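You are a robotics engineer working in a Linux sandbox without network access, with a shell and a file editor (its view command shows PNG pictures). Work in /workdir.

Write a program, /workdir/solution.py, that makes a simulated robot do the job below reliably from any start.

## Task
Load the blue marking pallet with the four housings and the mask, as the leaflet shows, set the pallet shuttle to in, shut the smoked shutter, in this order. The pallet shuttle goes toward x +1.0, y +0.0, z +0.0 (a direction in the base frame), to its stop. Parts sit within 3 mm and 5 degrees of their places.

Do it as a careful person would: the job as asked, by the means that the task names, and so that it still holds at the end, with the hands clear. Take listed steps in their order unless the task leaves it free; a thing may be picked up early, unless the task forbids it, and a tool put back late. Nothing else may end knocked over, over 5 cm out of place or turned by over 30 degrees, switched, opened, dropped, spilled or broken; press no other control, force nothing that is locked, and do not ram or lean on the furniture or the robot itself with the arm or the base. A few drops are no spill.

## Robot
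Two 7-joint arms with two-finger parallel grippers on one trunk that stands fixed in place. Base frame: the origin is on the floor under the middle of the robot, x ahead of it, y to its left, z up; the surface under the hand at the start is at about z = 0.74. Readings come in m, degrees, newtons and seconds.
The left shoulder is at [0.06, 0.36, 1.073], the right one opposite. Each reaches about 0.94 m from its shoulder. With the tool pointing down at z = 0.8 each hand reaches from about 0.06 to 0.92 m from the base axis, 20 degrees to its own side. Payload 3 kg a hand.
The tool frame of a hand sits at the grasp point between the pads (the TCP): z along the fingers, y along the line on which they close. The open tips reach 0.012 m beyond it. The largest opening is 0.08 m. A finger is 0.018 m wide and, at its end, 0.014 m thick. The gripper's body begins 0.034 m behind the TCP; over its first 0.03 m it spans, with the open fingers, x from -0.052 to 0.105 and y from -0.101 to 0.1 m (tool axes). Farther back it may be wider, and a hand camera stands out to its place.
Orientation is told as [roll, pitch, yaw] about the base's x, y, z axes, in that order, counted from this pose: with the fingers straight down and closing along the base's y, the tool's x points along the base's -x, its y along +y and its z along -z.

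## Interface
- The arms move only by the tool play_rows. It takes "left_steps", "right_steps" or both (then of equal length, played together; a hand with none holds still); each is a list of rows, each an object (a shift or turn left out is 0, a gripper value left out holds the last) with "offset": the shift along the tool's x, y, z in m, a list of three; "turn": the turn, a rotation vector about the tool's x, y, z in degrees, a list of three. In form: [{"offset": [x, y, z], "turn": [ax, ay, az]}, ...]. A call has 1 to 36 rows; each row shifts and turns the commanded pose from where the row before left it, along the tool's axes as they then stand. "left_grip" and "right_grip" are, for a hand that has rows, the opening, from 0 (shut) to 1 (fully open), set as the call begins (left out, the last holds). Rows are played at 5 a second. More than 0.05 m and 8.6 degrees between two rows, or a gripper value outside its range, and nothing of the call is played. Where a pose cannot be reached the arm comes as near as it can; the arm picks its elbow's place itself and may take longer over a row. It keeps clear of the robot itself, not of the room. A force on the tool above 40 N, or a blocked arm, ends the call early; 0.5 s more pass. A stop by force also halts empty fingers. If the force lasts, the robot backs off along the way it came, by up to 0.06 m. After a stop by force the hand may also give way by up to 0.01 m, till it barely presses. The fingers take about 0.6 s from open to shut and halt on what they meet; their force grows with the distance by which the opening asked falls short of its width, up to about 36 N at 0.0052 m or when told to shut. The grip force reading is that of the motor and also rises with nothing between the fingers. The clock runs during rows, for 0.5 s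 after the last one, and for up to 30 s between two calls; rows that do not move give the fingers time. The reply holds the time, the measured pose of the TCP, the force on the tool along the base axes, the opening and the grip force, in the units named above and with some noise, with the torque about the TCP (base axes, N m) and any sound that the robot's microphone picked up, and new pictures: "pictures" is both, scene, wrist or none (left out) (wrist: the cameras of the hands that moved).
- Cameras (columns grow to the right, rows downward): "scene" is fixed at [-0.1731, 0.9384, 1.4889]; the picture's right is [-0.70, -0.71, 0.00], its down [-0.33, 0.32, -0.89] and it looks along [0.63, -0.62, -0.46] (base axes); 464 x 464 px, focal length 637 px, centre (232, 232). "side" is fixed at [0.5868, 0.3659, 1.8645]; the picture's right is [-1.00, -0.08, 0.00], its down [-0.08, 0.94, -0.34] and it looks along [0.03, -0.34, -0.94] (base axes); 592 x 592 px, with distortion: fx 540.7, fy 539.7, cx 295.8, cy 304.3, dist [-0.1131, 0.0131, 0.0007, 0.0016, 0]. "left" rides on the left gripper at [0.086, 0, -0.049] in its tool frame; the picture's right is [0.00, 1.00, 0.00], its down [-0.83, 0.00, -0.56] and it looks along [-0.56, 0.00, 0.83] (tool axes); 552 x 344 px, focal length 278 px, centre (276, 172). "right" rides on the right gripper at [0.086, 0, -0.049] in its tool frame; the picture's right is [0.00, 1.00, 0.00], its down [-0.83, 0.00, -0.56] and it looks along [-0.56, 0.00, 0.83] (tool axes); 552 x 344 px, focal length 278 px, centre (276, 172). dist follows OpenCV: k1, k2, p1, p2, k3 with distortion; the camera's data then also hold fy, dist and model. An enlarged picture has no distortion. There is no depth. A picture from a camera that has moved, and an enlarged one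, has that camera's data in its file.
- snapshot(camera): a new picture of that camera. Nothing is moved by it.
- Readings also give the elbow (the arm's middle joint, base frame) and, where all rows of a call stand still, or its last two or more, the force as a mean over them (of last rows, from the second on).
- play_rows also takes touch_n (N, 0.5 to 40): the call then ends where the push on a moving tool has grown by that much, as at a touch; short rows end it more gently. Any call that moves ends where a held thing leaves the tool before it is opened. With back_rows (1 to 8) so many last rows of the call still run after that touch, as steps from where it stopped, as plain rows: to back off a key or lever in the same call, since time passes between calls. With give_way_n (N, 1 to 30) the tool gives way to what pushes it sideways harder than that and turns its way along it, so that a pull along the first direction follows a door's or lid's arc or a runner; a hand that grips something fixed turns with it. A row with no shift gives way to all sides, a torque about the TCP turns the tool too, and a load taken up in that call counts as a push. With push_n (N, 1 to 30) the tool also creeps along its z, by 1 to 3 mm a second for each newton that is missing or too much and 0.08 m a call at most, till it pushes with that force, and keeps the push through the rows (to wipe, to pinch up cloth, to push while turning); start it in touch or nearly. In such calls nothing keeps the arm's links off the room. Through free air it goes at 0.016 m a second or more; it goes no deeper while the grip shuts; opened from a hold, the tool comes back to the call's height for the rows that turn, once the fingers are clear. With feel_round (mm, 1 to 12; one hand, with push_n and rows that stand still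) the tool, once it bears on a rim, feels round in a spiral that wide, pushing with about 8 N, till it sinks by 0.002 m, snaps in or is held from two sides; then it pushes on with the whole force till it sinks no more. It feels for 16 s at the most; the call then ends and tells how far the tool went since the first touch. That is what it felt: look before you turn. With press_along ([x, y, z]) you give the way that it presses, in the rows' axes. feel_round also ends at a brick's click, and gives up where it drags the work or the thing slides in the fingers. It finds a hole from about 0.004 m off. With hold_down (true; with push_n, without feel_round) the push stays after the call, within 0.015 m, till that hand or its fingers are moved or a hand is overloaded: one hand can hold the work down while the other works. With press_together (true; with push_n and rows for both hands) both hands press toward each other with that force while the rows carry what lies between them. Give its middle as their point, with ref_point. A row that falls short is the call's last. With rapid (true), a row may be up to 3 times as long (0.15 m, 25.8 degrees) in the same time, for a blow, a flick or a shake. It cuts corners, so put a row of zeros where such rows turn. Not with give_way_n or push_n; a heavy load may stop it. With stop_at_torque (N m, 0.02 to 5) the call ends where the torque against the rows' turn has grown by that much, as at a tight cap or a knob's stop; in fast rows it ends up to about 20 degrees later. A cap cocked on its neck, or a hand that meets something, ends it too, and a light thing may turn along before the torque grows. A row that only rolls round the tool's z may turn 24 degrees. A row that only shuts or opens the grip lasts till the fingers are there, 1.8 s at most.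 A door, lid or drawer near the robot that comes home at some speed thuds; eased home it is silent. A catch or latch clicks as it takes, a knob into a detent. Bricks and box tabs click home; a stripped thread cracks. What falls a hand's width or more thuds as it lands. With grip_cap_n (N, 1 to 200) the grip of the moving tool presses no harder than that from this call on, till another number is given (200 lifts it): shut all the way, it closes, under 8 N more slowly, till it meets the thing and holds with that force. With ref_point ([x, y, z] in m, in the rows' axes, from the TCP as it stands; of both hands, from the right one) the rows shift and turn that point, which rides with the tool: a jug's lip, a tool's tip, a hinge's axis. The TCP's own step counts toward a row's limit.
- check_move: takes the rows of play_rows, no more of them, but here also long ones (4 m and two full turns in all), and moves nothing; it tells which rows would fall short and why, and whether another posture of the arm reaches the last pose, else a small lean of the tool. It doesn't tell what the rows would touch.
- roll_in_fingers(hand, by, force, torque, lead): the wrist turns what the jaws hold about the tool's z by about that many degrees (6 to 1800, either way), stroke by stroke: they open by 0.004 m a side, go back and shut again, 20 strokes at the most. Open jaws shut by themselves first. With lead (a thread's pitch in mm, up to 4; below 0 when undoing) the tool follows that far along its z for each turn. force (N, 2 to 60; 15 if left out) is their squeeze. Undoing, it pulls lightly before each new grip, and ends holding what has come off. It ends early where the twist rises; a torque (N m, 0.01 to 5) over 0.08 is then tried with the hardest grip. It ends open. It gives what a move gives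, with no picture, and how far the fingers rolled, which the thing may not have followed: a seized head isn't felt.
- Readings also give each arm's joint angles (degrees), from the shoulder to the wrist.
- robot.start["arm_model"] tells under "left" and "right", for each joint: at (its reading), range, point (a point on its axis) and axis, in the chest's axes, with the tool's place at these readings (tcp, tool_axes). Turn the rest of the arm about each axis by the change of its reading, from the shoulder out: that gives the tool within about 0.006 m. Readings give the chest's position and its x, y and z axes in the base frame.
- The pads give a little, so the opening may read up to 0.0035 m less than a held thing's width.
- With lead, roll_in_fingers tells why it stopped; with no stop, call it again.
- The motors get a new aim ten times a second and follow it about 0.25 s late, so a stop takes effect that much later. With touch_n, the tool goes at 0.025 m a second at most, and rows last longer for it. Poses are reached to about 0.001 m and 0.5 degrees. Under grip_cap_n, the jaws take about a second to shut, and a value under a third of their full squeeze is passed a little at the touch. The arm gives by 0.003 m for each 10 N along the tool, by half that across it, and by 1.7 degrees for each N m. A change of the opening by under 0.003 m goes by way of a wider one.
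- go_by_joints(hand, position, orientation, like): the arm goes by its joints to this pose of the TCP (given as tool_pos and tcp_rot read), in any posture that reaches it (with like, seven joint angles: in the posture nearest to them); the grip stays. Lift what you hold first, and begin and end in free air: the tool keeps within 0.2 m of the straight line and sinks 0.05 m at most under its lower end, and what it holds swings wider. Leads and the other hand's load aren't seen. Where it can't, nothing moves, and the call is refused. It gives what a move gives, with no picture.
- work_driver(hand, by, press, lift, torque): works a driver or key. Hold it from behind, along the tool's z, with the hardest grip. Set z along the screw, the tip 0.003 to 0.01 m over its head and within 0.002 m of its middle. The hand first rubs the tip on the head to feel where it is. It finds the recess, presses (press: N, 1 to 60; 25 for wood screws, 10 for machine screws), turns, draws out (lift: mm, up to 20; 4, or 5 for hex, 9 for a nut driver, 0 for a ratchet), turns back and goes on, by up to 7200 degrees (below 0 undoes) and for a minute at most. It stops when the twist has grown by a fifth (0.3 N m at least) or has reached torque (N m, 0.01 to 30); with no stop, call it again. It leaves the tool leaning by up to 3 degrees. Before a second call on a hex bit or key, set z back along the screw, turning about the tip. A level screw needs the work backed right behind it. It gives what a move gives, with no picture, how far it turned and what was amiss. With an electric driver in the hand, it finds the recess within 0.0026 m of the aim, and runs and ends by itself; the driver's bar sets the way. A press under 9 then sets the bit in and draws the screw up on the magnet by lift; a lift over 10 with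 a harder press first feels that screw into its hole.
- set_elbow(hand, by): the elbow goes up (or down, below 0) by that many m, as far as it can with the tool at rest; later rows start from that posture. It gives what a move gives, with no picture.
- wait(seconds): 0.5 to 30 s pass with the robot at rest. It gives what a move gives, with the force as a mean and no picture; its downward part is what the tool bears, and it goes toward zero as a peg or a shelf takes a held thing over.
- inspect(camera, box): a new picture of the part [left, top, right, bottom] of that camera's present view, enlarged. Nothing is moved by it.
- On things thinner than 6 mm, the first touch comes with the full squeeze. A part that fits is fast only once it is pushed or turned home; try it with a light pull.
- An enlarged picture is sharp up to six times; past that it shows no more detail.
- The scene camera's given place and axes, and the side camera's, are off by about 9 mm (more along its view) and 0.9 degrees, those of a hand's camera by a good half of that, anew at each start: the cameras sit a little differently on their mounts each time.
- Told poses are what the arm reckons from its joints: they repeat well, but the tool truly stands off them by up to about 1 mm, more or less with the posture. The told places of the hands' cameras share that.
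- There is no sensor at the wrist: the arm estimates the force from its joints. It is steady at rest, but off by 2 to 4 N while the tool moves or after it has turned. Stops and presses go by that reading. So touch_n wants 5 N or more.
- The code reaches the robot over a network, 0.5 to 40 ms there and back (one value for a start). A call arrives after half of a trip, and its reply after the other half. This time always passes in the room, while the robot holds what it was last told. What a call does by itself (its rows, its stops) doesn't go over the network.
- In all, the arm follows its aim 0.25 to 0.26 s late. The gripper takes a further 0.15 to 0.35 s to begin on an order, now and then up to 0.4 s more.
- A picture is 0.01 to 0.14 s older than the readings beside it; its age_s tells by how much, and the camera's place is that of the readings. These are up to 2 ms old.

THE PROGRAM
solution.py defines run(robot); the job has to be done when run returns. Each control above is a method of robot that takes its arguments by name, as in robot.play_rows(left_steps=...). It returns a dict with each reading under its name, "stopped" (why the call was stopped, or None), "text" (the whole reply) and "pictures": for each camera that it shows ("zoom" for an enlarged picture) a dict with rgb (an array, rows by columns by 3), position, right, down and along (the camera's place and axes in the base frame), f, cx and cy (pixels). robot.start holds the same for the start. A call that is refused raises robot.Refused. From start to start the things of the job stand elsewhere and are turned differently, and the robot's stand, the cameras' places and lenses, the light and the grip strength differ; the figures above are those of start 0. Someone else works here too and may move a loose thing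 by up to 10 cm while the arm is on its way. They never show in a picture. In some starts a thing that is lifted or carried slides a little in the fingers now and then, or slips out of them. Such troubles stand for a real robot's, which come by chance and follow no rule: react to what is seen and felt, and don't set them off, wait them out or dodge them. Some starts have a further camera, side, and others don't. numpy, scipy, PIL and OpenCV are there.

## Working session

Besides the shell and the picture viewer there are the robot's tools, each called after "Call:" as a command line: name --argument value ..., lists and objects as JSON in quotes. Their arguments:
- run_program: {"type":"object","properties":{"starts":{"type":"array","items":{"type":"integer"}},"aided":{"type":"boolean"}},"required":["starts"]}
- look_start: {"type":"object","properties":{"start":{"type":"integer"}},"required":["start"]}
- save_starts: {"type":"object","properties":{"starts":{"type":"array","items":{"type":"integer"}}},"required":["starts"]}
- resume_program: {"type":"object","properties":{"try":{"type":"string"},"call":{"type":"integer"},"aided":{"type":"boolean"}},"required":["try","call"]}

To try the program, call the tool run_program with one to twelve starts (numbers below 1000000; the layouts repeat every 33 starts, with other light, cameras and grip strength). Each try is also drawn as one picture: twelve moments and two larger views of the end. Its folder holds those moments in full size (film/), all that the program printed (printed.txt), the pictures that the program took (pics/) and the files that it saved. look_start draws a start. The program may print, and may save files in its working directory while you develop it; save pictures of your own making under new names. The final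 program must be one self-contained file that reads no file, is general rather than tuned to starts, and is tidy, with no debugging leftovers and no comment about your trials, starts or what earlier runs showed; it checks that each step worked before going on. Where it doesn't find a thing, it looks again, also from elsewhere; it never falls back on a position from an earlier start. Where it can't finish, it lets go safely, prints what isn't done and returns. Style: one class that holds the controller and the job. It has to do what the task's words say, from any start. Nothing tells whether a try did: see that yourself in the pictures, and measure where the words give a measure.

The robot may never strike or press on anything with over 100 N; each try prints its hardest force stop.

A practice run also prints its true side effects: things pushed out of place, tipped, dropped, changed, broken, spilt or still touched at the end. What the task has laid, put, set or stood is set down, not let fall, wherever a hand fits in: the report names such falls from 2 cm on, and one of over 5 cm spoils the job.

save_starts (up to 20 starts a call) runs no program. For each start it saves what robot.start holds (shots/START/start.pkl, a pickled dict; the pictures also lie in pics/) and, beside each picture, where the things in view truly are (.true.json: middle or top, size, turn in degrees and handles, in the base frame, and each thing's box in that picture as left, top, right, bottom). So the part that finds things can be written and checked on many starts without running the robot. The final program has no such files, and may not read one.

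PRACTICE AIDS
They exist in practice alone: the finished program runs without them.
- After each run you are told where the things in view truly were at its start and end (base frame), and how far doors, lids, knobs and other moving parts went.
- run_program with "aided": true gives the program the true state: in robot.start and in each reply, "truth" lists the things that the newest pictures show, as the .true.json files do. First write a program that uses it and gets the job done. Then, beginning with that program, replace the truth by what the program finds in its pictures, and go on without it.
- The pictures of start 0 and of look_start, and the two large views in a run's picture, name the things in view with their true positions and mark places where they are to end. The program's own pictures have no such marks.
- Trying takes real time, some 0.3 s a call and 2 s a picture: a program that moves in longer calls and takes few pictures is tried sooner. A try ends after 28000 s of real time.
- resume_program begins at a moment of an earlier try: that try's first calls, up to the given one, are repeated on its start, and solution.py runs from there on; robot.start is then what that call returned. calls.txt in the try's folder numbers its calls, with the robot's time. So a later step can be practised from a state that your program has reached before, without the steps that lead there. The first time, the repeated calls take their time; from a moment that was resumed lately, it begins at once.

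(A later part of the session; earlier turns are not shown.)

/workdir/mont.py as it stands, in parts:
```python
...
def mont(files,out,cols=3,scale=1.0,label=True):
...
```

```bash
cd /workdir && cat src/50_parts.py src/55_search.py src/70_handle.py src/80_job.py
```

```text
    # ------------------------------------------------------------------ finding the parts

    def spot_leaflet(self, view):
        """The box of the leaflet's stand, from the long white edge that it shows on the table."""
        points, seen, colours = self.plan_view(view, TABLE_Z, self.station_boxes())
        paper, bare = colours["white"], seen & ~colours["white"]
        edge = points[3:-3][bare[:-6] & bare[2:-4] & paper[3:-3] & paper[6:]]
        edge = edge[np.abs(edge[:, 0] - self.station[0, 3] - 0.15) < 0.17]
        line, axes = edge[:0], None
        for yaw in np.arange(-20, 20.1, 0.5):
            turned = edge @ self.turn(z=yaw)
            near = np.abs(turned[:, :1] - turned[::10, 0]) < 2.5 * MM
            if near.size and near.sum(0).max() > len(line):
                line, axes = turned[near[:, near.sum(0).argmax()]], self.turn(z=yaw)
        if len(line) * PLAN_STEP < 0.55 * LEAFLET_WIDTH * MM:
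            return NO_BOXES
        low, high = np.percentile(line[:, 1], [1, 99]) / MM
        span = (-4, LEAFLET_LENGTH, min(low, high - LEAFLET_WIDTH), max(high, low + LEAFLET_WIDTH), -150, 4)
        foot = self.pose(axes @ [line[:, 0].mean(), 0, TABLE_Z], axes @ self.turn(y=-LEAFLET_SLOPE))
        return foot @ self.boxes([span])

    def locate(self, hand, part, guess, ranges, spread):
        """Look for a part within the ranges about a guess; gives its pose and how well the picture bears it out."""
        others = self.scenery(without=part)
        view = self.look(hand, self.surround(part, guess, ranges[0] + 4 * MM))
        return self.fit(view, part, self.scan(view, part, guess, ranges, others), spread, others)

    def spot_parts(self, hand, view):
        """Note the leaflet and the missing parts that stand on the table in a view."""
        if not len(self.leaflet):
            self.leaflet = self.spot_leaflet(view)
            if len(self.leaflet):
                self.forget_loose_parts()  # its drawings may have been taken for them
        for part in reversed(self.missing()):
            plan = self.plan_view(view, TABLE_Z + part.face - part.foot, self.scenery())
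            for patch in self.patches(plan, part)[:3]:
                pose, support = self.locate(hand, part, patch @ self.pose([0, 0, -part.face]),
                                            [14 * MM, 14 * MM, 0, 0, 0, part.yaw_doubt],
                                            [3 * MM, 3 * MM, 0.3 * MM, 0.01, 0.01, 5])
                if support > 0.6:
                    for other in self.parts:
                        if other.pose is not None and norm((other.pose - pose)[:2, 3]) < 15 * MM:
                            other.pose = None
                    part.pose = pose
                    break

    def forget_loose_parts(self):
        for part in itertools.filterfalse(self.seated, self.parts):
            part.pose = None

    def missing(self):
        return [part for part in self.parts if part.pose is None]

    def tour(self, lookouts):
        """Go to these lookouts one after the other, with the hand that is at work first."""
        for hand, stance in sorted(lookouts, key=lambda lookout: (self.at_rest(lookout[0]), lookout[0])):
            self.take_turn(hand)
            self.go_to_view(hand, stance)
            if self.gap(hand) < FULL_OPENING - 5 * MM:
                self.grip(hand, FULL_OPENING)
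            yield hand, stance

    def first_tour(self):
        """Look over the table from every lookout, and keep the views to tell later what has changed."""
        for lookout in self.tour(itertools.product(SIDES, LOOKOUTS)):
            self.first_views[lookout] = self.look(lookout[0])
            self.spot_parts(lookout[0], self.first_views[lookout])
        return True

    def survey(self):
        """Look over the table again until no part is missing; gives the views."""
        views = {}
        for lookout in self.tour(self.first_views) if self.missing() else ():
            views[lookout] = self.look(lookout[0])
            self.spot_parts(lookout[0], views[lookout])
            if not self.missing():
                break
        return views

    # ------------------------------------------------------------------ finding a part that has fallen

    def news(self, view, first, part):
        """For each pixel: 1 where the part's colour has come since the first view, -1 where nothing has come.

        The place that the part was taken from counts as changed, since it may have fallen back there.
        """
        pixels = np.dstack(np.indices(view.image.shape[:2])[::-1])
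        rays = np.dstack([(pixels - view.centre) / view.f, np.ones(pixels.shape[:2])]) @ view.camera[:3, :3].T
        points = view.camera[:3, 3] + rays * (TABLE_Z - view.camera[2, 3]) / np.minimum(rays[..., 2:], -0.05)
        now, then = np.sqrt(view.image + 8), np.sqrt(self.sample(first.image, self.project(first, points)) + 8)
        then *= np.median(now / then, axis=(0, 1))
        excess = np.maximum(cv2.erode(then, None) - now, now - cv2.dilate(then, None)).max(2)
        seen = self.uncovered(view, view.fingers) > 0
        colours = self.colours(view.image, seen)
        come = np.clip(excess / 0.8, 1 - self.uncovered(view, part.taken_from), 1) * ~colours["green"]
        return (seen * (come * (1 + colours[part.colour]) - 1)).astype(np.float32)

    @staticmethod
    def carried(poses, points):
        """The same points as each of many poses carries them."""
        return np.asarray(points) @ poses[:, :3, :3].transpose(0, 2, 1) + poses[:, None, :3, 3]

    def evolve(self, part, poses, marks, steps):
        """Improve the best of many poses by chance, in rounds with these step sizes (mm).

        marks: a function that marks poses.  Gives the poses that are left, best first.
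        """
        corners = self.carried(part.boxes, CORNERS).reshape(-1, 3)
        levers = np.array([norm(np.cross(corners, axis), axis=1).max() for axis in np.eye(3)])
        others = [other.pose @ other.boxes[0] for other in self.parts if other.pose is not None and other is not part]

        def judge(poses):
            """The marks of those poses that a fall can lead to and that pass through no other part."""
            apart = self.in_sight(poses[:, None, :3, 3], self.carried(poses, corners), others, -4 * MM).all(1)
            return np.where(apart & (poses[:, 2, 2] >= np.cos(np.radians(part.topple))), marks(poses), -np.inf)

        poses = poses[np.argsort(-judge(poses))[:400]]
        for step in steps:
            broods = np.repeat(poses[:, None], 4000 // len(poses), axis=1)
            young = broods[:, 1:].reshape(-1, 4, 4)
            spins = Rotation.from_rotvec(self.chance.normal(0, step * MM, (len(young), 3)) * 1.5 / levers)
            young[:, :3, :3] = young[:, :3, :3] @ spins.as_matrix()
            young[:, :3, 3] += self.chance.normal(0, step * MM, (len(young), 3))
            young[:, 2, 3] += np.maximum(0, TABLE_Z - MM - self.carried(young, corners)[..., 2].min(1))
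            broods[:, 1:] = young.reshape(len(poses), -1, 4, 4)
            scores = judge(broods.reshape(-1, 4, 4)).reshape(len(poses), -1)
            best = np.argsort(-scores.max(1))[:max(12, len(poses) * 2 // 3)]
            poses = broods[best, scores[best].argmax(1)]
        return poses

    def scatter(self, part, places):
        """Poses at these places, turned by chance as the part may come to lie; half of them lie flat."""
        poses = np.tile(np.eye(4), (len(places), 1, 1))
        angles = self.chance.uniform(-1, 1, (len(places), 3)) * [part.topple, min(part.topple, 60), 180]
        angles[::2, :2] = np.round(angles[::2, :2] / 90) * 90
        poses[:, :3, :3], poses[:, :3, 3] = Rotation.from_euler("xyz", angles, degrees=True).as_matrix(), places
        return poses

    def guess_fallen(self, part, views, tried):
        """The rough pose at which the part best fills what is new in the views, away from the poses tried."""
        news = [(view, self.news(view, self.first_views[lookout], part)) for lookout, view in views.items()]
        grid = list(itertools.product((-0.7, 0.7), np.linspace(-0.9, 0.9, 5), (-0.7, 0.7)))
        filling = self.carried(part.boxes, grid).reshape(-1, 3)

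        def marks(poses):
            points = self.carried(poses, filling)
            filled = sum(np.maximum(self.sample(new, self.project(view, points)).mean(1), -0.3) for view, new in news)
            return filled - len(news) * sum(norm((poses - other)[:, :3, 3], axis=1) < 25 * MM for other in tried)

        places = self.station[:3, 3] + self.chance.uniform((-0.3, -0.5, -0.035), (0.3, 0.5, 0.03), (30000, 3))
        return self.evolve(part, self.scatter(part, places), marks, [12, 10, 8, 6, 4, 3, 2])[0]

    def edge_marks(self, part, views, place, blur):
        """A function that marks poses near a place by how well the part's edges fall on those in the views."""
        edges = part.edges[::1 + len(part.edges) // 75]
        fields = [self.edge_field(view, blur * view.f / norm(view.camera[:3, 3] - place)) for view in views]

        def marks(poses):
            points, ahead = (self.carried(poses, edges[:, 0] + step * edges[:, 1]) for step in (0, 0.1 * MM))
            total = np.zeros(len(poses))
            for view, field in zip(views, fields):
                pixels = self.project(view, points)
                along = self.project(view, ahead) - pixels
                normals = along[..., ::-1] * [1, -1] / (norm(along, axis=2, keepdims=True) + 1e-12)
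                eyes = (view.camera[:3, 3] - poses[:, None, :3, 3]) @ poses[:, :3, :3]
                shown = self.in_sight(eyes, edges[:, 0], part.boxes, -0.5 * MM)
                total += (self.edge_match(field, pixels, normals) * shown).sum(1) / np.maximum(shown.sum(1), 10)
            return total / len(views)
        return marks

    def fit_fallen(self, part, guess, views):
        """The pose near the guess that best suits close views from several sides, and its mark."""
        place = guess[:3, 3]
        poses = self.scatter(part, place + self.chance.normal(0, 8 * MM, (16000, 3)))
        if part.topple < 90:
            spins = Rotation.from_rotvec(self.chance.normal(0, 10, (len(poses), 3)), degrees=True)
            poses[:, :3, :3] = guess[:3, :3] @ spins.as_matrix()
        for blur, steps in ((2.5 * MM, [4, 3, 3, 2, 2]), (MM, [1.5, 1, 1, 0.5, 0.5])):
            marks = self.edge_marks(part, views, place, blur)
            poses = self.evolve(part, poses, marks, steps)
        return poses[0], marks(poses[:1])[0]

    def hole_mark(self, view, part, pose):
        """Above 0 if a view shows the holes in the part's top face, below 0 if it would but does not."""
        others = self.scenery(without=part)
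        pose, _ = self.fit(view, part, pose, [2 * MM] * 3 + [3] * 3, others)
        toward = view.camera[:3, 3] - pose[:3, 3]
        facing = pose[:3, 2] @ toward / norm(toward)
        rims = self.visible_edges(view, part.holes, pose, others)
        if facing < 0.15 or len(rims) < 8:
            return 0.0
        points, _, normals = self.image_edges(view, rims, pose)
        shifts = np.array(list(itertools.product(np.linspace(-1.2, 1.2, 9), repeat=2))) * MM @ pose[:3, :2].T
        field = self.edge_field(view, 0.3 * MM * view.f / norm(toward))
        match = self.edge_match(field, self.project(view, points + shifts[:, None]), normals).mean(1).max()
        return facing * (match - HOLE_MATCH)

    def true_roll(self, part, pose, views):
        """The pose of a housing, rolled about its length to suit the views.

        Its cross-section leaves two rolls.  The holes decide between them or, in shade, the way it was put down.
        """
        others = self.scenery(without=part)
        rolls = [pose @ self.pose(axes=self.turn(x=roll)) for roll in (0, 90, 180, 270)]
        supports = [sum(self.fit(view, part, roll, [2 * MM] * 3 + [3] * 3, others)[1] for view in views)
                    for roll in rolls]
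        hint = np.zeros(2) if part.pose is None else part.pose[:2, 2] / 4
        return max(rolls[np.argmax(supports) % 2::2],
                   key=lambda roll: sum(self.hole_mark(view, part, roll) for view in views) + roll[:2, 2] @ hint)

    def examine(self, part, guess):
        """Look closely at a place from several sides, and note how the part lies there, if it does."""
        points = self.surround(part, guess, 0)
        points = (points + points.mean(0)) / 2

        def rank(lookout):
            view = self.first_views[lookout]
            eye, hiding = view.camera[:3, 3], np.concatenate([view.fingers, self.scenery(without=part)])
            shown = self.in_sight(eye, points, hiding, -3 * MM) & self.inside(view, self.project(view, points), 10)
            return norm(eye - guess[:3, 3]) - shown.mean()

        around = self.surround(part, self.pose(guess[:3, 3]) if part.holes else guess, 20 * MM)
        views = [self.look(hand, around) for hand, _ in self.tour(sorted(self.first_views, key=rank)[:5])]
        pose, mark = self.fit_fallen(part, guess, views)
        if part.holes:
            pose = self.true_roll(part, pose, views)
        part.pose = pose if mark > EDGE_MATCH else None

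    def find(self, part):
        """Make sure of where a part is and, if it may have fallen, of how it lies."""
        views = self.survey()
        if part.pose is not None and part.may_have_fallen:
            self.examine(part, part.pose)
        tried = []
        while part.pose is None and len(tried) < 3:
            for lookout in self.tour([lookout for lookout in self.first_views if lookout not in views]):
                views[lookout] = self.look(lookout[0])
            tried.append(self.guess_fallen(part, views, tried))
            self.examine(part, tried[-1])
        if part.pose is None:
            raise RuntimeError(f"the {part.name} is nowhere to be seen")

    # ------------------------------------------------------------------ picking and putting

    def back_out(self, hand, way):
        """Go on along a way out, from wherever on it the hand has stopped."""
        stances = self.sweep(way, 5 * MM, 5)
        self.move(hand, *stances[norm((stances - self.here(hand))[:, :3], axis=1).argmin():], step=10 * MM)

    def loosening(self, part):
        """The small level shift, if any, that gets a part out from under an edge before it is lifted."""
        obstacles = self.scenery(without=part)
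        lifted = np.concatenate([self.pose([0, 0, rise * MM]) @ part.pose @ part.boxes for rise in range(6, 30, 4)])
        return max(self.level_shifts(0, 5 * MM, 10 * MM),
                   key=lambda shift: min(self.clearance(self.pose(shift) @ lifted, obstacles), MM) - norm(shift) / 8)

    def pick(self, visit):
        """Look at the part from just above, take it and lift it."""
        grasp = visit.grasp
        hand, part = grasp.hand, grasp.part
        self.take_turn(hand)
        self.travel(hand, visit.stance + visit.bare[-1])
        self.grip(hand, visit.opening)
        pose, support = self.locate(hand, part, part.pose, [5 * MM, 5 * MM, 0, 0, 0, 8], [3 * MM, 3 * MM, MM, 1, 1, 5])
        if support < 0.4:
            raise self.mishap(visit.stance, f"the {part.name} is not where it was seen")
        part.pose, part.taken_from, part.may_have_fallen = pose, pose @ part.boxes, True
        stance = self.stance_at(hand, grasp.hold, pose)
        self.move(hand, *(stance + visit.bare[::-1]), step=5 * MM, touch=TOUCH)
        if self.tool(hand)[2, 3] > stance[2] + 2 * MM:
            self.back_out(hand, stance + visit.bare)
            raise self.mishap(visit.stance, f"the fingers met something on the way to the {part.name}")
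        self.grip(hand, 0)
        grasp.width = np.clip(self.gap(hand) + MM, grasp.least_width, grasp.width)
        self.held[hand] = grasp
        if not self.holding(hand):
            self.held[hand] = None
            self.grip(hand, visit.opening)
            self.move(hand, *(stance + visit.bare), step=10 * MM)
            raise self.mishap(visit.stance, f"the fingers did not get the {part.name}")
        offset = self.apply(inv(self.tool(hand)), pose[:3, 3])
        grasp.hold = self.pose([offset[0], 0, offset[2]], grasp.hold[:3, :3])
        shift, part.pose = self.loosening(part), None
        if shift.any():
            self.move(hand, stance + [*shift[:2], MM, 0, 0, 0], step=2 * MM, touch=TOUCH)
        self.move(hand, *(self.here(hand) + visit.laden), step=10 * MM)

    def sight(self, hand):
        """See in one picture where the pallet is and how the part sits in the fingers."""
        grasp = self.held[hand]
        part, tool = grasp.part, self.tool(hand)
        pose = tool @ grasp.hold
        view = self.look(hand, np.concatenate([self.surround(part, pose, 10 * MM),
                                               self.surround(self.pallet, self.pallet.pose, 3 * MM)]))
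        pose, support = self.track(view, part, pose, [MM, 0.5 * MM, 0.4 * MM, 0.5, 0.5, 0.5],
                                   [5 * MM, 0, 6 * MM, 0, 6, 0], self.things_boxes(), tool[:3, :3])
        if support > 0.5:
            grasp.hold = inv(tool) @ pose
        others = np.concatenate([self.things_boxes(without=self.pallet), pose @ part.boxes])
        pose, support = self.track(view, self.pallet, self.pallet.pose, [MM, MM, 0.3 * MM, 0.05, 0.05, 0.5],
                                   [10 * MM, 3 * MM, 0, 0, 0, 2], others)
        if support > 0.5:
            self.move_pallet(pose)

    def lower(self, hand, stance):
        """Sink till the load bears, and on for as long as it gives; tell how far above the stance that ends."""
        height = np.inf
        while stance[2] + 1.5 * MM < self.tool(hand)[2, 3] < height - 0.7 * MM:
            height = self.tool(hand)[2, 3]
            self.move(hand, self.raised(self.here(hand), stance[2] - height - 4 * MM), step=2 * MM, touch=TOUCH)
        return self.tool(hand)[2, 3] - stance[2]

    def put(self, visit):
        """Carry the part over, set it down and let go."""
        grasp = visit.grasp
        hand, part = grasp.hand, grasp.part
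        self.travel(hand, visit.stance + visit.laden[-1])
        seat = inv(self.pallet.pose) @ visit.place
        for shift in np.array([(0, 0), (0, 0), (0, 0.7), (0, -0.7), (0.7, 0), (-0.7, 0), (0, 1.4), (0, -1.4)]) * MM:
            if visit.entry:
                self.sight(hand)
            place = self.pallet.pose @ seat
            stance = self.stance_at(hand, grasp.hold, place) + [*shift, 0, 0, 0, 0]
            self.move(hand, *(stance + visit.laden[::-1]), step=5 * MM, touch=TOUCH)
            if visit.entry:
                self.settle(hand, stance + visit.laden[0])
            if self.lower(hand, stance) < (2 * MM if visit.entry else 10 * MM):
                break
            self.back_out(hand, [stance, *(stance + visit.laden)])
        else:
            raise self.mishap(visit.stance, f"the {part.name} does not go into its place")
        self.grip(hand, visit.opening)
        self.held[hand], part.pose = None, place
        self.move(hand, *(stance + visit.bare), step=10 * MM)
        if visit.entry:
            self.check_seat(hand, part)

    def check_seat(self, hand, part):
        """Make sure that a part that has been let go sits in its place, the right way up."""
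        view = self.look(hand, self.surround(part, part.pose, 8 * MM))
        pose, support = self.fit(view, part, part.pose, [MM, MM, MM, 1, 1, 1], self.things_boxes(without=part))
        if support < 0.5 or not self.near(pose, part.pose) or (part.holes and self.hole_mark(view, part, pose) < 0):
            part.pose = None
            raise RuntimeError(f"the {part.name} does not seem to sit in its place")

    @staticmethod
    def near(pose, other):
        """Whether two poses agree, with a half turn about the upright counting as none."""
        between = inv(other) @ pose
        turned = np.abs(between[:3, :3] - np.diag([between[0, 0]] * 2 + [1])).max()
        return norm(between[:3, 3]) < 2.5 * MM and turned < 0.06

    def seated(self, part):
        return part.pose is not None and self.near(part.pose, self.pallet.pose @ part.seat)

    def move_pallet(self, pose):
        """Note a new pose of the pallet, with the parts on it and the shuttle under it."""
        for part in filter(self.seated, self.parts):
            part.pose = pose @ inv(self.pallet.pose) @ part.pose
        self.pallet.pose = pose
        self.shuttle.shift = np.array([pose[0, 3] - self.station[0, 3], 0, 0])

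    def empty_hands(self):
        """Set down what is still held, and open the fingers that have lost their part."""
        for hand in SIDES:
            put = self.holding(hand) and self.plan_aside(self.held[hand])
            if put:
                self.put(put)
            elif self.holding(hand):  # no spot is in reach: let it down onto what is below
                self.move(hand, self.raised(self.here(hand), TABLE_Z - self.here(hand)[2]), step=3 * MM, touch=TOUCH)
            if self.held[hand]:
                self.grip(hand, self.held[hand].width + 8 * MM)
                self.held[hand] = None

    # ------------------------------------------------------------------ the job

    def load(self, part):
        """Bring a part one step toward its place on the pallet; tell whether it sits there now."""
        self.find(part)
        if self.seated(part):
            return True
        transfer = self.plan(part)
        if transfer is None:
            self.drag(part)
            return False
        pick, put = transfer
        in_doubt = self.slant(part.pose) > 40 or self.slant(put.place) > 3 or pick.grasp.skew != 0
        self.pick(pick)
        self.put(put)
        part.may_have_fallen = in_doubt
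        return self.seated(part)

    def persist(self, step, tries):
        """Repeat a step until it says that it is done.  After a mishap, begin with empty hands and a fresh look."""
        shaken = False
        for _ in range(tries):
            try:
                if shaken:
                    self.empty_hands()
                    self.forget_loose_parts()
                    shaken = False
                if step():
                    return True
            except (RuntimeError, self.robot.Refused) as mishap:
                print(f"Mishap: {mishap}.")
                shaken = True
        return False

    def withdraw(self):
        """Leave the hands empty and clear of everything."""
        self.empty_hands()
        for hand in SIDES:
            self.park(hand)
        return True

    def do(self):
        steps = [("find the station", self.find_station, 1), ("look over the table", self.first_tour, 4)]
        steps += [(f"load the {part.name}", partial(self.load, part), 12) for part in self.parts]
        steps += [("set the shuttle to in", partial(self.slide, self.shuttle), 6),
                  ("shut the shutter", partial(self.slide, self.shutter), 6)]
        while steps and self.persist(*steps[0][1:]):
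            steps.pop(0)
        if self.station is not None and not self.persist(self.withdraw, 3):
            steps.append(("take the hands away",))
        if steps:
            print(f"Not done: {', '.join(step[0] for step in steps)}.")
        else:
            print("Done: the pallet is loaded, the shuttle is in and the shutter is shut.")
```

```bash
cd /workdir && cat src/60_plan.py; cat src/dev_common.py src/dev_job.py build.sh mont.py; ls runs/038_start208/pics | grep png | tail -60 | tr '\n' ' '
```

```text
    # ------------------------------------------------------------------ planning

    def grasps(self, part, pose, styles=SQUARE_GRASP):
        """The ways to hold a part by its first box from above: its pose in the tool frame, and its width there."""
        box = part.boxes[0]
        for turn in BOX_TURNS[(pose[:3, :3] @ BOX_TURNS)[:, 2, 2] > 0.6]:
            halves = np.abs(np.diag(box)[:3] @ turn)
            for hand, tilt, (aside, shallow, skew) in itertools.product(SIDES, TILTS, styles):
                depth = (1 - shallow) * part.bite
                tool = self.stance_poses([aside * halves[0], 0, halves[2] - depth, skew, tilt, 0])[0]
                tool[:2, 3] -= 5 * MM * tool[:2, 2]
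                tool[2, 3] += FINGER_TIP * abs(tool[2, 2]) + FINGER_HALF_WIDTH * abs(tool[2, 0])
                yield SimpleNamespace(hand=hand, part=part, tilt=tilt, skew=skew, least_width=2 * halves[1],
                                      width=2 * halves @ np.abs(tool[:3, 1]),
                                      hold=inv(self.pose(box[:3, 3], turn) @ tool))

    def way_out(self, hand, stance, rise, opening, obstacles, load=NO_BOXES):
        """The roomiest short path from a stance into free air, as shifts, and a mark for its room.

        It begins with a straight rise, after which the load too has to be clear.
        """
        body, fingers = self.boxes(HAND), self.finger_boxes(opening)
        arm_room = self.clearance(self.arm_box(hand, stance), obstacles)
        if min(self.room([stance], np.concatenate([body, fingers]), obstacles), arm_room) < LEAST_ROOM:
            return None, -np.inf
        axis = self.stance_poses(stance)[0, :3, 2]
        ways = [[(0, 0, HOVER)], [axis * HOVER / axis[2]]]
        ways += [[(x, y, rise), (x, y, HOVER)] for x, y in SIDESTEPS]
        best, best_mark = None, -np.inf
        for way in ways:
            shifts = np.pad([(0, 0, rise), *way], ((0, 0), (0, 3)))
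            path = [stance, *(stance + shifts)]
            if not self.reaches(hand, path):
                continue
            rooms = [min(self.room(path, body, obstacles), arm_room / 2),
                     self.room(path[1:], np.concatenate([fingers, load]), obstacles)]
            mark = min(rooms[0] / MM, 10) + 2 * min(rooms[1] / MM, 5)
            if min(rooms) >= LEAST_ROOM and mark > best_mark + 1.5:
                best, best_mark = shifts, mark
            if best is not None and rooms[0] > 10 * MM and rooms[1] > min(rise - MM, 5 * MM):
                break
        return best, best_mark

    def strain(self, hand, stance):
        """Marks off for tilting, for a stretched or folded arm, for reaching across, and for earlier mishaps."""
        stretch = self.stretch(hand, stance)[0]
        stretch = max(stretch - LONGEST_ARM, SHORTEST_ARM - stretch) + 0.04
        across = SIDES[hand] * (self.station[1, 3] - stance[1]) - 0.05
        failed = sum(np.exp(-norm((stance - other) / [0.03, 0.03, 0.03, 30, 30, 30])) for other in self.mishaps)
        return norm(stance[4:]) / 8 + max(0.0, stretch) / (6 * MM) + max(0.0, across) / (20 * MM) + 12 * failed

    def visit(self, grasp, place, entry=0.0):
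        """How a hand gets to and from a part at a place, with open jaws and with the part; None if it can't.

        entry: how far the part sinks into that place.
        """
        hand, part = grasp.hand, grasp.part
        stance = self.stance_at(hand, grasp.hold, place)
        if not self.reaches(hand, stance):
            return None
        obstacles = self.obstacles(without=part)
        laden, laden_mark = self.way_out(hand, stance, entry + 3 * MM, grasp.width, obstacles, grasp.hold @ part.boxes)
        if laden is None:
            return None
        obstacles = np.concatenate([obstacles, place @ part.boxes])
        for opening in grasp.width + np.array([16, 8]) * MM:
            bare, bare_mark = self.way_out(hand, stance, 0.0, opening, obstacles)
            if bare is not None:
                return SimpleNamespace(grasp=grasp, place=place, entry=entry, stance=stance, laden=laden, bare=bare,
                                       opening=opening, mark=min(laden_mark, bare_mark) - self.strain(hand, stance))
        return None

    def picks(self, part, styles):
        """The visits that take a part from where it lies, rising straight until it is clear of all around it."""
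        obstacles = self.obstacles(without=part)
        for entry in np.arange(0, HOVER - 4 * MM, 3 * MM):
            if self.clearance(self.pose([0, 0, entry + 3 * MM]) @ part.pose @ part.boxes, obstacles) > LEAST_ROOM:
                break
        found = (self.visit(grasp, part.pose, entry) for grasp in self.grasps(part, part.pose, styles))
        return [visit for visit in found if visit]

    def lowest_corner(self, part, pose):
        return min(self.carried(pose @ part.boxes, CORNERS).reshape(-1, 3), key=lambda corner: corner[2])

    def toppled(self, part, place):
        """How a part comes to lie once it is let go at a place on the table; None if it may tip either way."""
        leans = place[2, :3] / np.diag(part.boxes[0])[:3]
        _, second, first = np.argsort(np.abs(leans))
        if abs(leans[first]) < 1.3 * abs(leans[second]):
            return None
        up = place[:3, first] * np.sign(leans[first])
        axis, pivot = np.cross(up, [0, 0, 1]), self.lowest_corner(part, place)
        spin = Rotation.from_rotvec(axis / (norm(axis) + 1e-9) * np.arctan2(norm(axis), up[2])).as_matrix()
        return self.pose(pivot, spin) @ self.pose(-pivot) @ place

    def turns_left(self, part, place):
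        """By how many quarter turns a part ends off the upright once it is let go at a place on the table."""
        pose = self.toppled(part, place)
        return np.inf if pose is None else round(self.slant(pose) / 90)

    def landing(self, grasp, spot=np.eye(4)):
        """Where to let go of a part at a spot on the table: tipped toward the upright if that helps, else flat."""
        stance = self.stance_at(grasp.hand, grasp.hold, spot)
        tilts = np.clip([stance[4], grasp.tilt], *TILTS_ON_TABLE)
        places = self.stance_poses([(*stance[:4], tilt, 0) for tilt in tilts]) @ grasp.hold
        place = min(places, key=lambda place: (self.turns_left(grasp.part, place), -np.abs(place[2, :3]).max()))
        place[:2, 3] = spot[:2, 3]
        place[2, 3] += TABLE_Z - self.lowest_corner(grasp.part, place)[2]
        return place

    def puts(self, grasp, spot=None):
        """The visits that bring a part to a spot on the table or else to its seat, for both ways round."""
        part = grasp.part
        if spot is None:
            found = (self.visit(grasp, self.pallet.pose @ part.seat @ turn, part.entry) for turn in BOTH_WAYS)
        else:
            found = (self.visit(grasp, self.landing(grasp, spot @ turn)) for turn in BOTH_WAYS)
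        return [visit for visit in found if visit]

    def free_spots(self, part):
        """Places on the table with room all round for a part, nearest to the pallet first."""
        obstacles = self.scenery(without=part)
        spots = itertools.product((-0.145, -0.08, 0, 0.07), (0.075, 0.13, 0.19, 0.25, 0.32), (1, -1), (0, 90, 45, -45))
        for x, y, side, yaw in sorted(spots, key=lambda spot: np.hypot(*spot[:2])):
            place = self.pose([*(self.station[:2, 3] + (x, y * side)), TABLE_Z - part.foot], self.turn(z=yaw))
            if self.clearance(place @ part.boxes, obstacles) > 20 * MM:
                yield place

    def leads_on(self, put, loading):
        """Whether a part can be taken again after a put on the table: by a loading grasp, or to turn it over."""
        part = put.grasp.part
        pose, turns = self.toppled(part, put.place), self.turns_left(part, put.place)
        if turns == 0:
            return any(self.visit(grasp, pose @ turn) for grasp in loading for turn in BOTH_WAYS)
        return turns < np.inf and any(self.turns_left(part, self.landing(grasp)) < turns and self.visit(grasp, pose)
                                      for grasp in self.grasps(part, pose))

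    def best_transfer(self, transfers, loading=()):
        """The best of these pairs of visits that leads on and that the robot agrees to."""
        def mark(transfer):
            pick, put = transfer
            return min(pick.mark, put.mark) + (pick.mark + put.mark) / 2 - abs(pick.stance[3] - put.stance[3]) / 90
        for pick, put in sorted(transfers, key=mark, reverse=True)[:8]:
            path = [pick.stance + pick.bare[-1], pick.stance, put.stance + put.laden[-1], put.stance]
            if (put.entry or self.leads_on(put, loading)) and self.can_follow(pick.grasp.hand, path):
                return pick, put
        return None

    def plan(self, part):
        """A pick and a put: onto the pallet if one grasp serves for both, else to the table; or None."""
        for styles in (SQUARE_GRASP, AWKWARD_GRASPS, SKEW_GRASPS):
            picks = self.picks(part, styles)
            loadable = picks if styles is SQUARE_GRASP and self.slant(part.pose) < 40 else []
            transfer = self.best_transfer([(pick, put) for pick in loadable for put in self.puts(pick.grasp)])
            transfer = transfer or self.plan_via_table(part, picks)
            if transfer:
                return transfer
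        return None

    def plan_via_table(self, part, picks):
        """A transfer to a spot on the table.  A part that lies wrong is turned over on the way, if it can be."""
        puts = [put for grasp in self.grasps(part, part.seat) for put in self.puts(grasp)] if picks else []
        loading = [put.grasp for put in sorted(puts, key=lambda put: -put.mark)[:8]]
        groups = {}
        for pick in sorted(picks, key=lambda pick: -pick.mark) if loading else ():
            groups.setdefault((self.turns_left(part, self.landing(pick.grasp)), pick.grasp.hand), []).append(pick)
        for kind, spot in itertools.product(sorted(groups, key=lambda kind: kind[0]), self.free_spots(part)):
            transfers = [(pick, put) for pick in groups[kind][:6] for put in self.puts(pick.grasp, spot)]
            transfer = self.best_transfer(transfers, loading)
            if transfer:
                return transfer
        return None

    def plan_aside(self, grasp):
        """A put on the table for a part that is in the hand, or None."""
        for spot in self.free_spots(grasp.part):
            for put in self.puts(grasp, spot):
                if put.mark > 0 and self.can_follow(grasp.hand, [put.stance + put.laden[-1], put.stance]):
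                    return put
        return None

import pickle, time, traceback
np.set_printoptions(suppress=True, precision=2, linewidth=220)
_print = print
def print(*a, **k):
    if 'file' in k or not str(a[0]).startswith('Mishap'): _print(*a, **k)
    else: Dev.me.dbg('TROUBLE', a[0][8:])
class Dev(MarkingJob):
    count = 0
    def __init__(self, robot):
        super().__init__(robot); Dev.me = self
    def dbg(self, *a):
        print('[%.0f]' % self.reading['clock'], *[round(float(x), 2) if isinstance(x, (float, np.floating)) else x for x in a], file=open('log.txt', 'a'))
    def look(self, hand, around=None):
        v = super().look(hand, around)
        Dev.count += 1; v.n = Dev.count
        d = dict(vars(v)); d['image'] = np.round(v.image).astype(np.uint8); d['hand'] = hand; d['station'] = self.station; d['gap'] = self.gap(hand)
        d['poses'] = {p.name: p.pose for p in self.parts + [self.pallet]}
        pickle.dump(d, open('view%03d.pkl' % v.n, 'wb'))
        return v
    def fit(self, view, thing, pose, spread, others, axes=np.eye(3)):
        p, s = super().fit(view, thing, pose, spread, others, axes)
        self.dbg('    fit', view.n, thing.name, p[:3, 3] * 1000, Rotation.from_matrix(p[:3, :3]).as_euler('xyz', degrees=True), 'sup', s)
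        pickle.dump((view.n, thing.name, pose, p, s, others, axes), open('fits.pkl', 'ab'))
        return p, s
    def move(self, hand, *path, **kw):
        start = self.here(hand)
        try:
            touched = super().move(hand, *path, **kw)
        except RuntimeError as e:
            self.dbg('MOVEFAIL', hand, e, '\n', np.array([start, *path]) @ np.diag([1000] * 3 + [1] * (len(start) - 3)), '\n', '\n'.join(l for l in self.reading['text'].split('\n') if l.startswith(hand)))
            raise
        self.dbg('      j', hand, self.here(hand) * [1000, 1000, 1000, 1, 1, 1], self.reading[hand + '_joint angles']) if len(path) > 4 else 0
        if touched:
            self.dbg('      touch', hand, self.tool(hand)[:3, 3] * 1000, 'goal', path[-1][:3] * 1000, self.reading[hand + '_force'], self.reading[hand + '_joint angles'], self.reading['stopped'][:160])
        return touched
    def calibrate(self, hand):
        super().calibrate(hand); self.dbg('calib', hand, self.pallet.pose[:3, 3] * 1000)
    def can_follow(self, hand, path):
        ok = super().can_follow(hand, path)
        if not ok: self.dbg('CANNOT', hand, np.array(path) * [1000, 1000, 1000, 1, 1, 1])
        return ok
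    def untwist(self, hand):
        self.dbg('UNTWIST', hand, self.reading[hand + "_joint angles"]); super().untwist(hand)
        self.dbg('UNTWISTED', hand, self.reading[hand + "_joint angles"], self.reading['stopped'])
    def fit_fallen(self, part, guess, views):
        pose, mark = super().fit_fallen(part, guess, views)
        self.dbg('SEARCH', part.name, 'guess', guess[:3, 3] * 1000, 'found', pose[:3, 3] * 1000, 'mark', mark, [v.n for v in views])
        return pose, mark
    def examine(self, part, guess):
        super().examine(part, guess); self.dbg('SEARCH tilt', None if part.pose is None else self.slant(part.pose))
    def pick(self, visit):
        super().pick(visit); self.dbg('picked', self.gap(visit.grasp.hand) * 1000)
    def sight(self, hand):
        g = self.held[hand]; h = g.hold; self.sups = []
        super().sight(hand); d = g.hold
        self.dbg('   hold change', (d[:3, 3] - h[:3, 3]) * 1000, Rotation.from_matrix(d[:3, :3] @ h[:3, :3].T).as_rotvec(degrees=True), self.sups[0])
    sups = []
    def track(self, *a):
        p, s = super().track(*a); self.sups.append(float(s)); return p, s
    def lower(self, hand, stance):
        h = super().lower(hand, stance); self.dbg('   lower', (self.tool(hand)[:3, 3] - stance[:3]) * 1000, self.reading[hand + '_force']); return h
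    def check_seat(self, hand, part):
        super().check_seat(hand, part); self.dbg('   shows', part.name)
    def sight_slider(self, hand, slider):
        a = slider.shift; super().sight_slider(hand, slider); self.dbg('   slider seen', slider.name, a * 1000, slider.shift * 1000, self.sups[-1])
    def plan(self, part):
        t = super().plan(part)
        if t is None: self.dbg('TROUBLE no grasp', part.name, (part.pose[:3, 3] - self.station[:3, 3]) * 1000); return None
        pick, put = t
        self.dbg('plan', part.name, pick.grasp.hand, pick.stance * [1000, 1000, 1000, 1, 1, 1], put.stance * [1000, 1000, 1000, 1, 1, 1], put.entry, 'slant', self.slant(part.pose), self.slant(put.place))
        return pick, put
    def plan_drag(self, part):
        s = super().plan_drag(part); self.dbg('DROP drag', s.hand, s.stance * [1000, 1000, 1000, 1, 1, 1], (s.end - s.stance)[:2] * 1000); return s
    def loosening(self, part):
        s = super().loosening(part)
        if s.any(): self.dbg('DROP loosen', s * 1000)
        return s
def run(robot):
    j = Dev(robot)
    try:
        j.do()
    except Exception:
        traceback.print_exc()
    j.dbg('end', time.process_time())
#!/bin/bash
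# usage: build.sh devscript | final
cd /workdir/src
python3 - <<'PY'
import glob
parts=[open(f).read().strip('\n') for f in sorted(glob.glob('[0-8][0-9]_*.py'))]
open('../core.py','w').write('\n\n'.join(parts)+'\n')
PY
if [ "$1" = final ]; then
  (cat ../core.py; printf '\n\ndef run(robot):\n    MarkingJob(robot).do()\n') > ../solution.py
else
  cat ../core.py dev_common.py $1 > ../solution.py
fi
python3 -m py_compile ../solution.py
import cv2,sys,numpy as np
def mont(files,out,cols=3,scale=1.0,label=True):
    ims=[]
    for f in files:
        im=cv2.imread(f) if isinstance(f,str) else f
        if scale!=1: im=cv2.resize(im,None,fx=scale,fy=scale,interpolation=cv2.INTER_CUBIC if scale>1 else cv2.INTER_AREA)
        if label and isinstance(f,str): cv2.putText(im,f.split('/')[-1][:-4],(3,14),0,.5,(0,255,255),1)
        ims.append(im)
    H=max(i.shape[0] for i in ims);W=max(i.shape[1] for i in ims)
    rows=(len(ims)+cols-1)//cols
    o=np.zeros((rows*H,cols*W,3),np.uint8)
    for k,i in enumerate(ims): o[k//cols*H:k//cols*H+i.shape[0],k%cols*W:k%cols*W+i.shape[1]]=i
    cv2.imwrite(out,o)
if __name__=='__main__':
    mont(sys.argv[4:],sys.argv[1],int(sys.argv[2]),float(sys.argv[3]))
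419_right.png 422_right.png 427_left.png 429_left.png 432_left.png 434_left.png 436_left.png 438_zoom.png 440_zoom.png 444_zoom.png 447_zoom.png 449_zoom.png 454_zoom.png 466_right.png 467_zoom.png 469_right.png 470_zoom.png 471_zoom.png 474_right.png 475_zoom.png 477_right.png 478_zoom.png 480_right.png 481_zoom.png 485_left.png 486_zoom.png 489_left.png 490_zoom.png 494_left.png 495_zoom.png 497_left.png 499_left.png 502_zoom.png 505_zoom.png 508_zoom.png 510_zoom.png 512_zoom.png 519_zoom.png 533_zoom.png 536_zoom.png 540_zoom.png 543_zoom.png 545_zoom.png 551_zoom.png 559_zoom.png 568_zoom.png 578_zoom.png 585_zoom.png 596_left.png 597_zoom.png 599_zoom.png 602_zoom.png 604_zoom.png 606_zoom.png 613_zoom.png 620_zoom.png 626_zoom.png 636_zoom.png 655_zoom.png 670_zoom.png 
```

```bash
cd /workdir && python - <<'E'
import glob
from mont import mont
fs=sorted(glob.glob('runs/038_start208/pics/*_zoom.png'))[-16:-4]
mont(fs,'v/a.png',4,0.6)
fs=sorted(glob.glob('runs/038_start210/pics/*_zoom.png'))[-24:-4]
mont(fs,'v/b.png',4,0.6)
E
```

```text
(no output)
```

View /workdir/v/a.png

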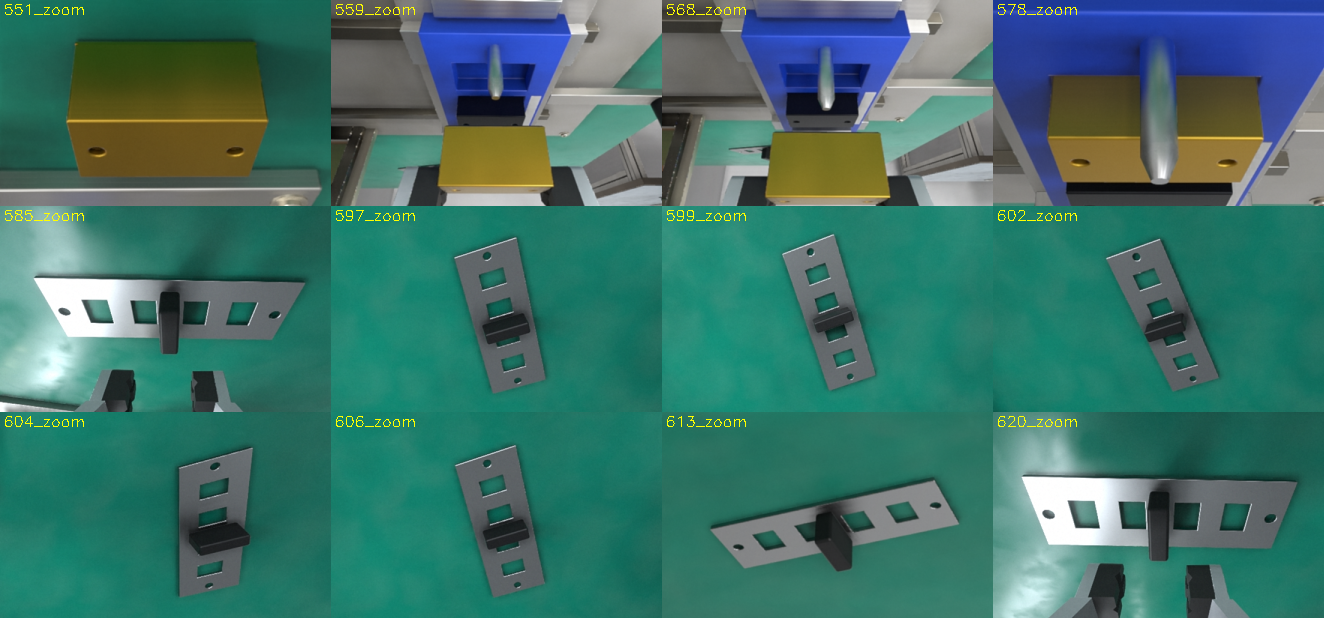

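View /workdir/v/b.png

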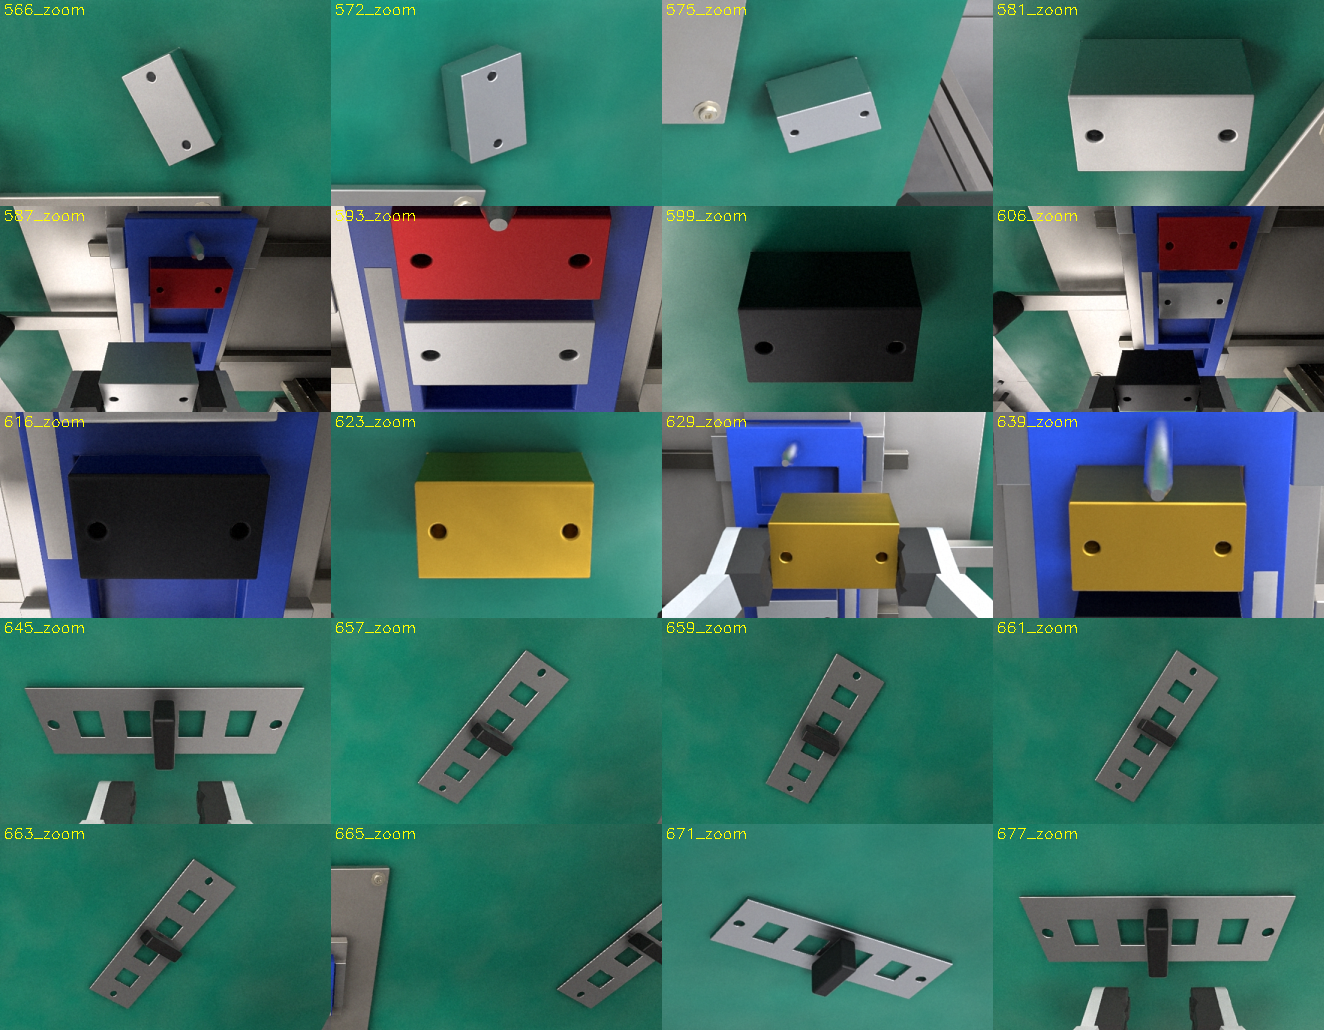

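```bash
cd /workdir && ./build.sh dev_job.py
```

```text
(no output)
```

Call:
run_program --starts '[208,210]'

```text
start 208: the program ran to its end; ended at 326 s after 214 calls; force stops 0; side effects: none; picture: runs/039_start208/film.png
truly, at the start (base frame, m): sensor housing middle [0.714, 0.228, 0.751], turned -4.0 degrees; sensor housing middle [0.601, 0.041, 0.751], turned -94.0 degrees; sensor housing middle [0.792, 0.212, 0.751], turned 150.0 degrees; sensor housing middle [0.725, -0.197, 0.751], turned 13.0 degrees; marking mask middle [0.832, 0.323, 0.751], turned 20.0 degrees; pallet shuttle middle [0.723, -0.01, 0.763], slid to 0.0 (shut 0.0, open 0.195); smoked shutter middle [0.868, -0.01, 0.894], slid to 0.0846 (shut 0.0, open 0.085)
truly, at the end (base frame, m): sensor housing middle [0.736, 0.038, 0.782], turned -90.0 degrees; sensor housing middle [0.736, 0.008, 0.782], turned -90.0 degrees; sensor housing middle [0.736, -0.027, 0.782], turned 90.0 degrees; sensor housing middle [0.735, -0.057, 0.782], turned 90.0 degrees; marking mask middle [0.822, 0.402, 0.751], turned 16.0 degrees; pallet shuttle middle [0.723, -0.01, 0.763], slid to 0.0002 (shut 0.0, open 0.195); smoked shutter middle [0.868, -0.01, 0.894], slid to 0.0846 (shut 0.0, open 0.085)
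truly, parts that move: pallet shuttle slides from 0 (shut) to 195 (open) mm: 0 at the start, 0 to 0.2 on the way, 0.2 at the end; smoked shutter slides from 0 (shut) to 85 (open) mm: 84.6 at the start, 84.6 to 84.6 on the way, 84.6 at the end
Not done: load the mask, set the shuttle to in, shut the shutter, take the hands away.

start 210: the program ran to its end; ended at 378 s after 239 calls; force stops 0; side effects: none; picture: runs/039_start210/film.png
truly, at the start (base frame, m): sensor housing middle [0.635, 0.27, 0.751], turned 17.0 degrees; sensor housing middle [0.543, -0.15, 0.751], turned -123.0 degrees; sensor housing middle [0.84, 0.237, 0.751], turned 94.0 degrees; sensor housing middle [0.744, -0.152, 0.751], turned -10.0 degrees; marking mask middle [0.659, 0.42, 0.751], turned 150.0 degrees; pallet shuttle middle [0.673, 0.04, 0.763], slid to 0.0 (shut 0.0, open 0.195); smoked shutter middle [0.818, 0.04, 0.894], slid to 0.0846 (shut 0.0, open 0.085); marking pallet middle [0.685, 0.04, 0.785], turned -90.0 degrees; leaflet middle [0.942, -0.314, 0.873], turned -85.0 degrees
truly, at the end (base frame, m): sensor housing middle [0.881, 0.088, 0.782], turned 90.0 degrees; sensor housing middle [0.88, 0.057, 0.782], turned -90.0 degrees; sensor housing middle [0.881, 0.023, 0.782], turned 90.0 degrees; sensor housing middle [0.881, -0.008, 0.782], turned -90.0 degrees; marking mask middle [0.881, 0.04, 0.804], turned 90.0 degrees; pallet shuttle middle [0.868, 0.04, 0.763], slid to 0.195 (shut 0.0, open 0.195); smoked shutter middle [0.818, 0.04, 0.81], slid to -0.0 (shut 0.0, open 0.085)
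truly, parts that move: pallet shuttle slides from 0 (shut) to 195 (open) mm: 0 at the start, 0 to 195 on the way, 195 at the end; smoked shutter slides from 0 (shut) to 85 (open) mm: 84.6 at the start, -0 to 84.6 on the way, -0 at the end
Done: the pallet is loaded, the shuttle is in and the shutter is shut.
```

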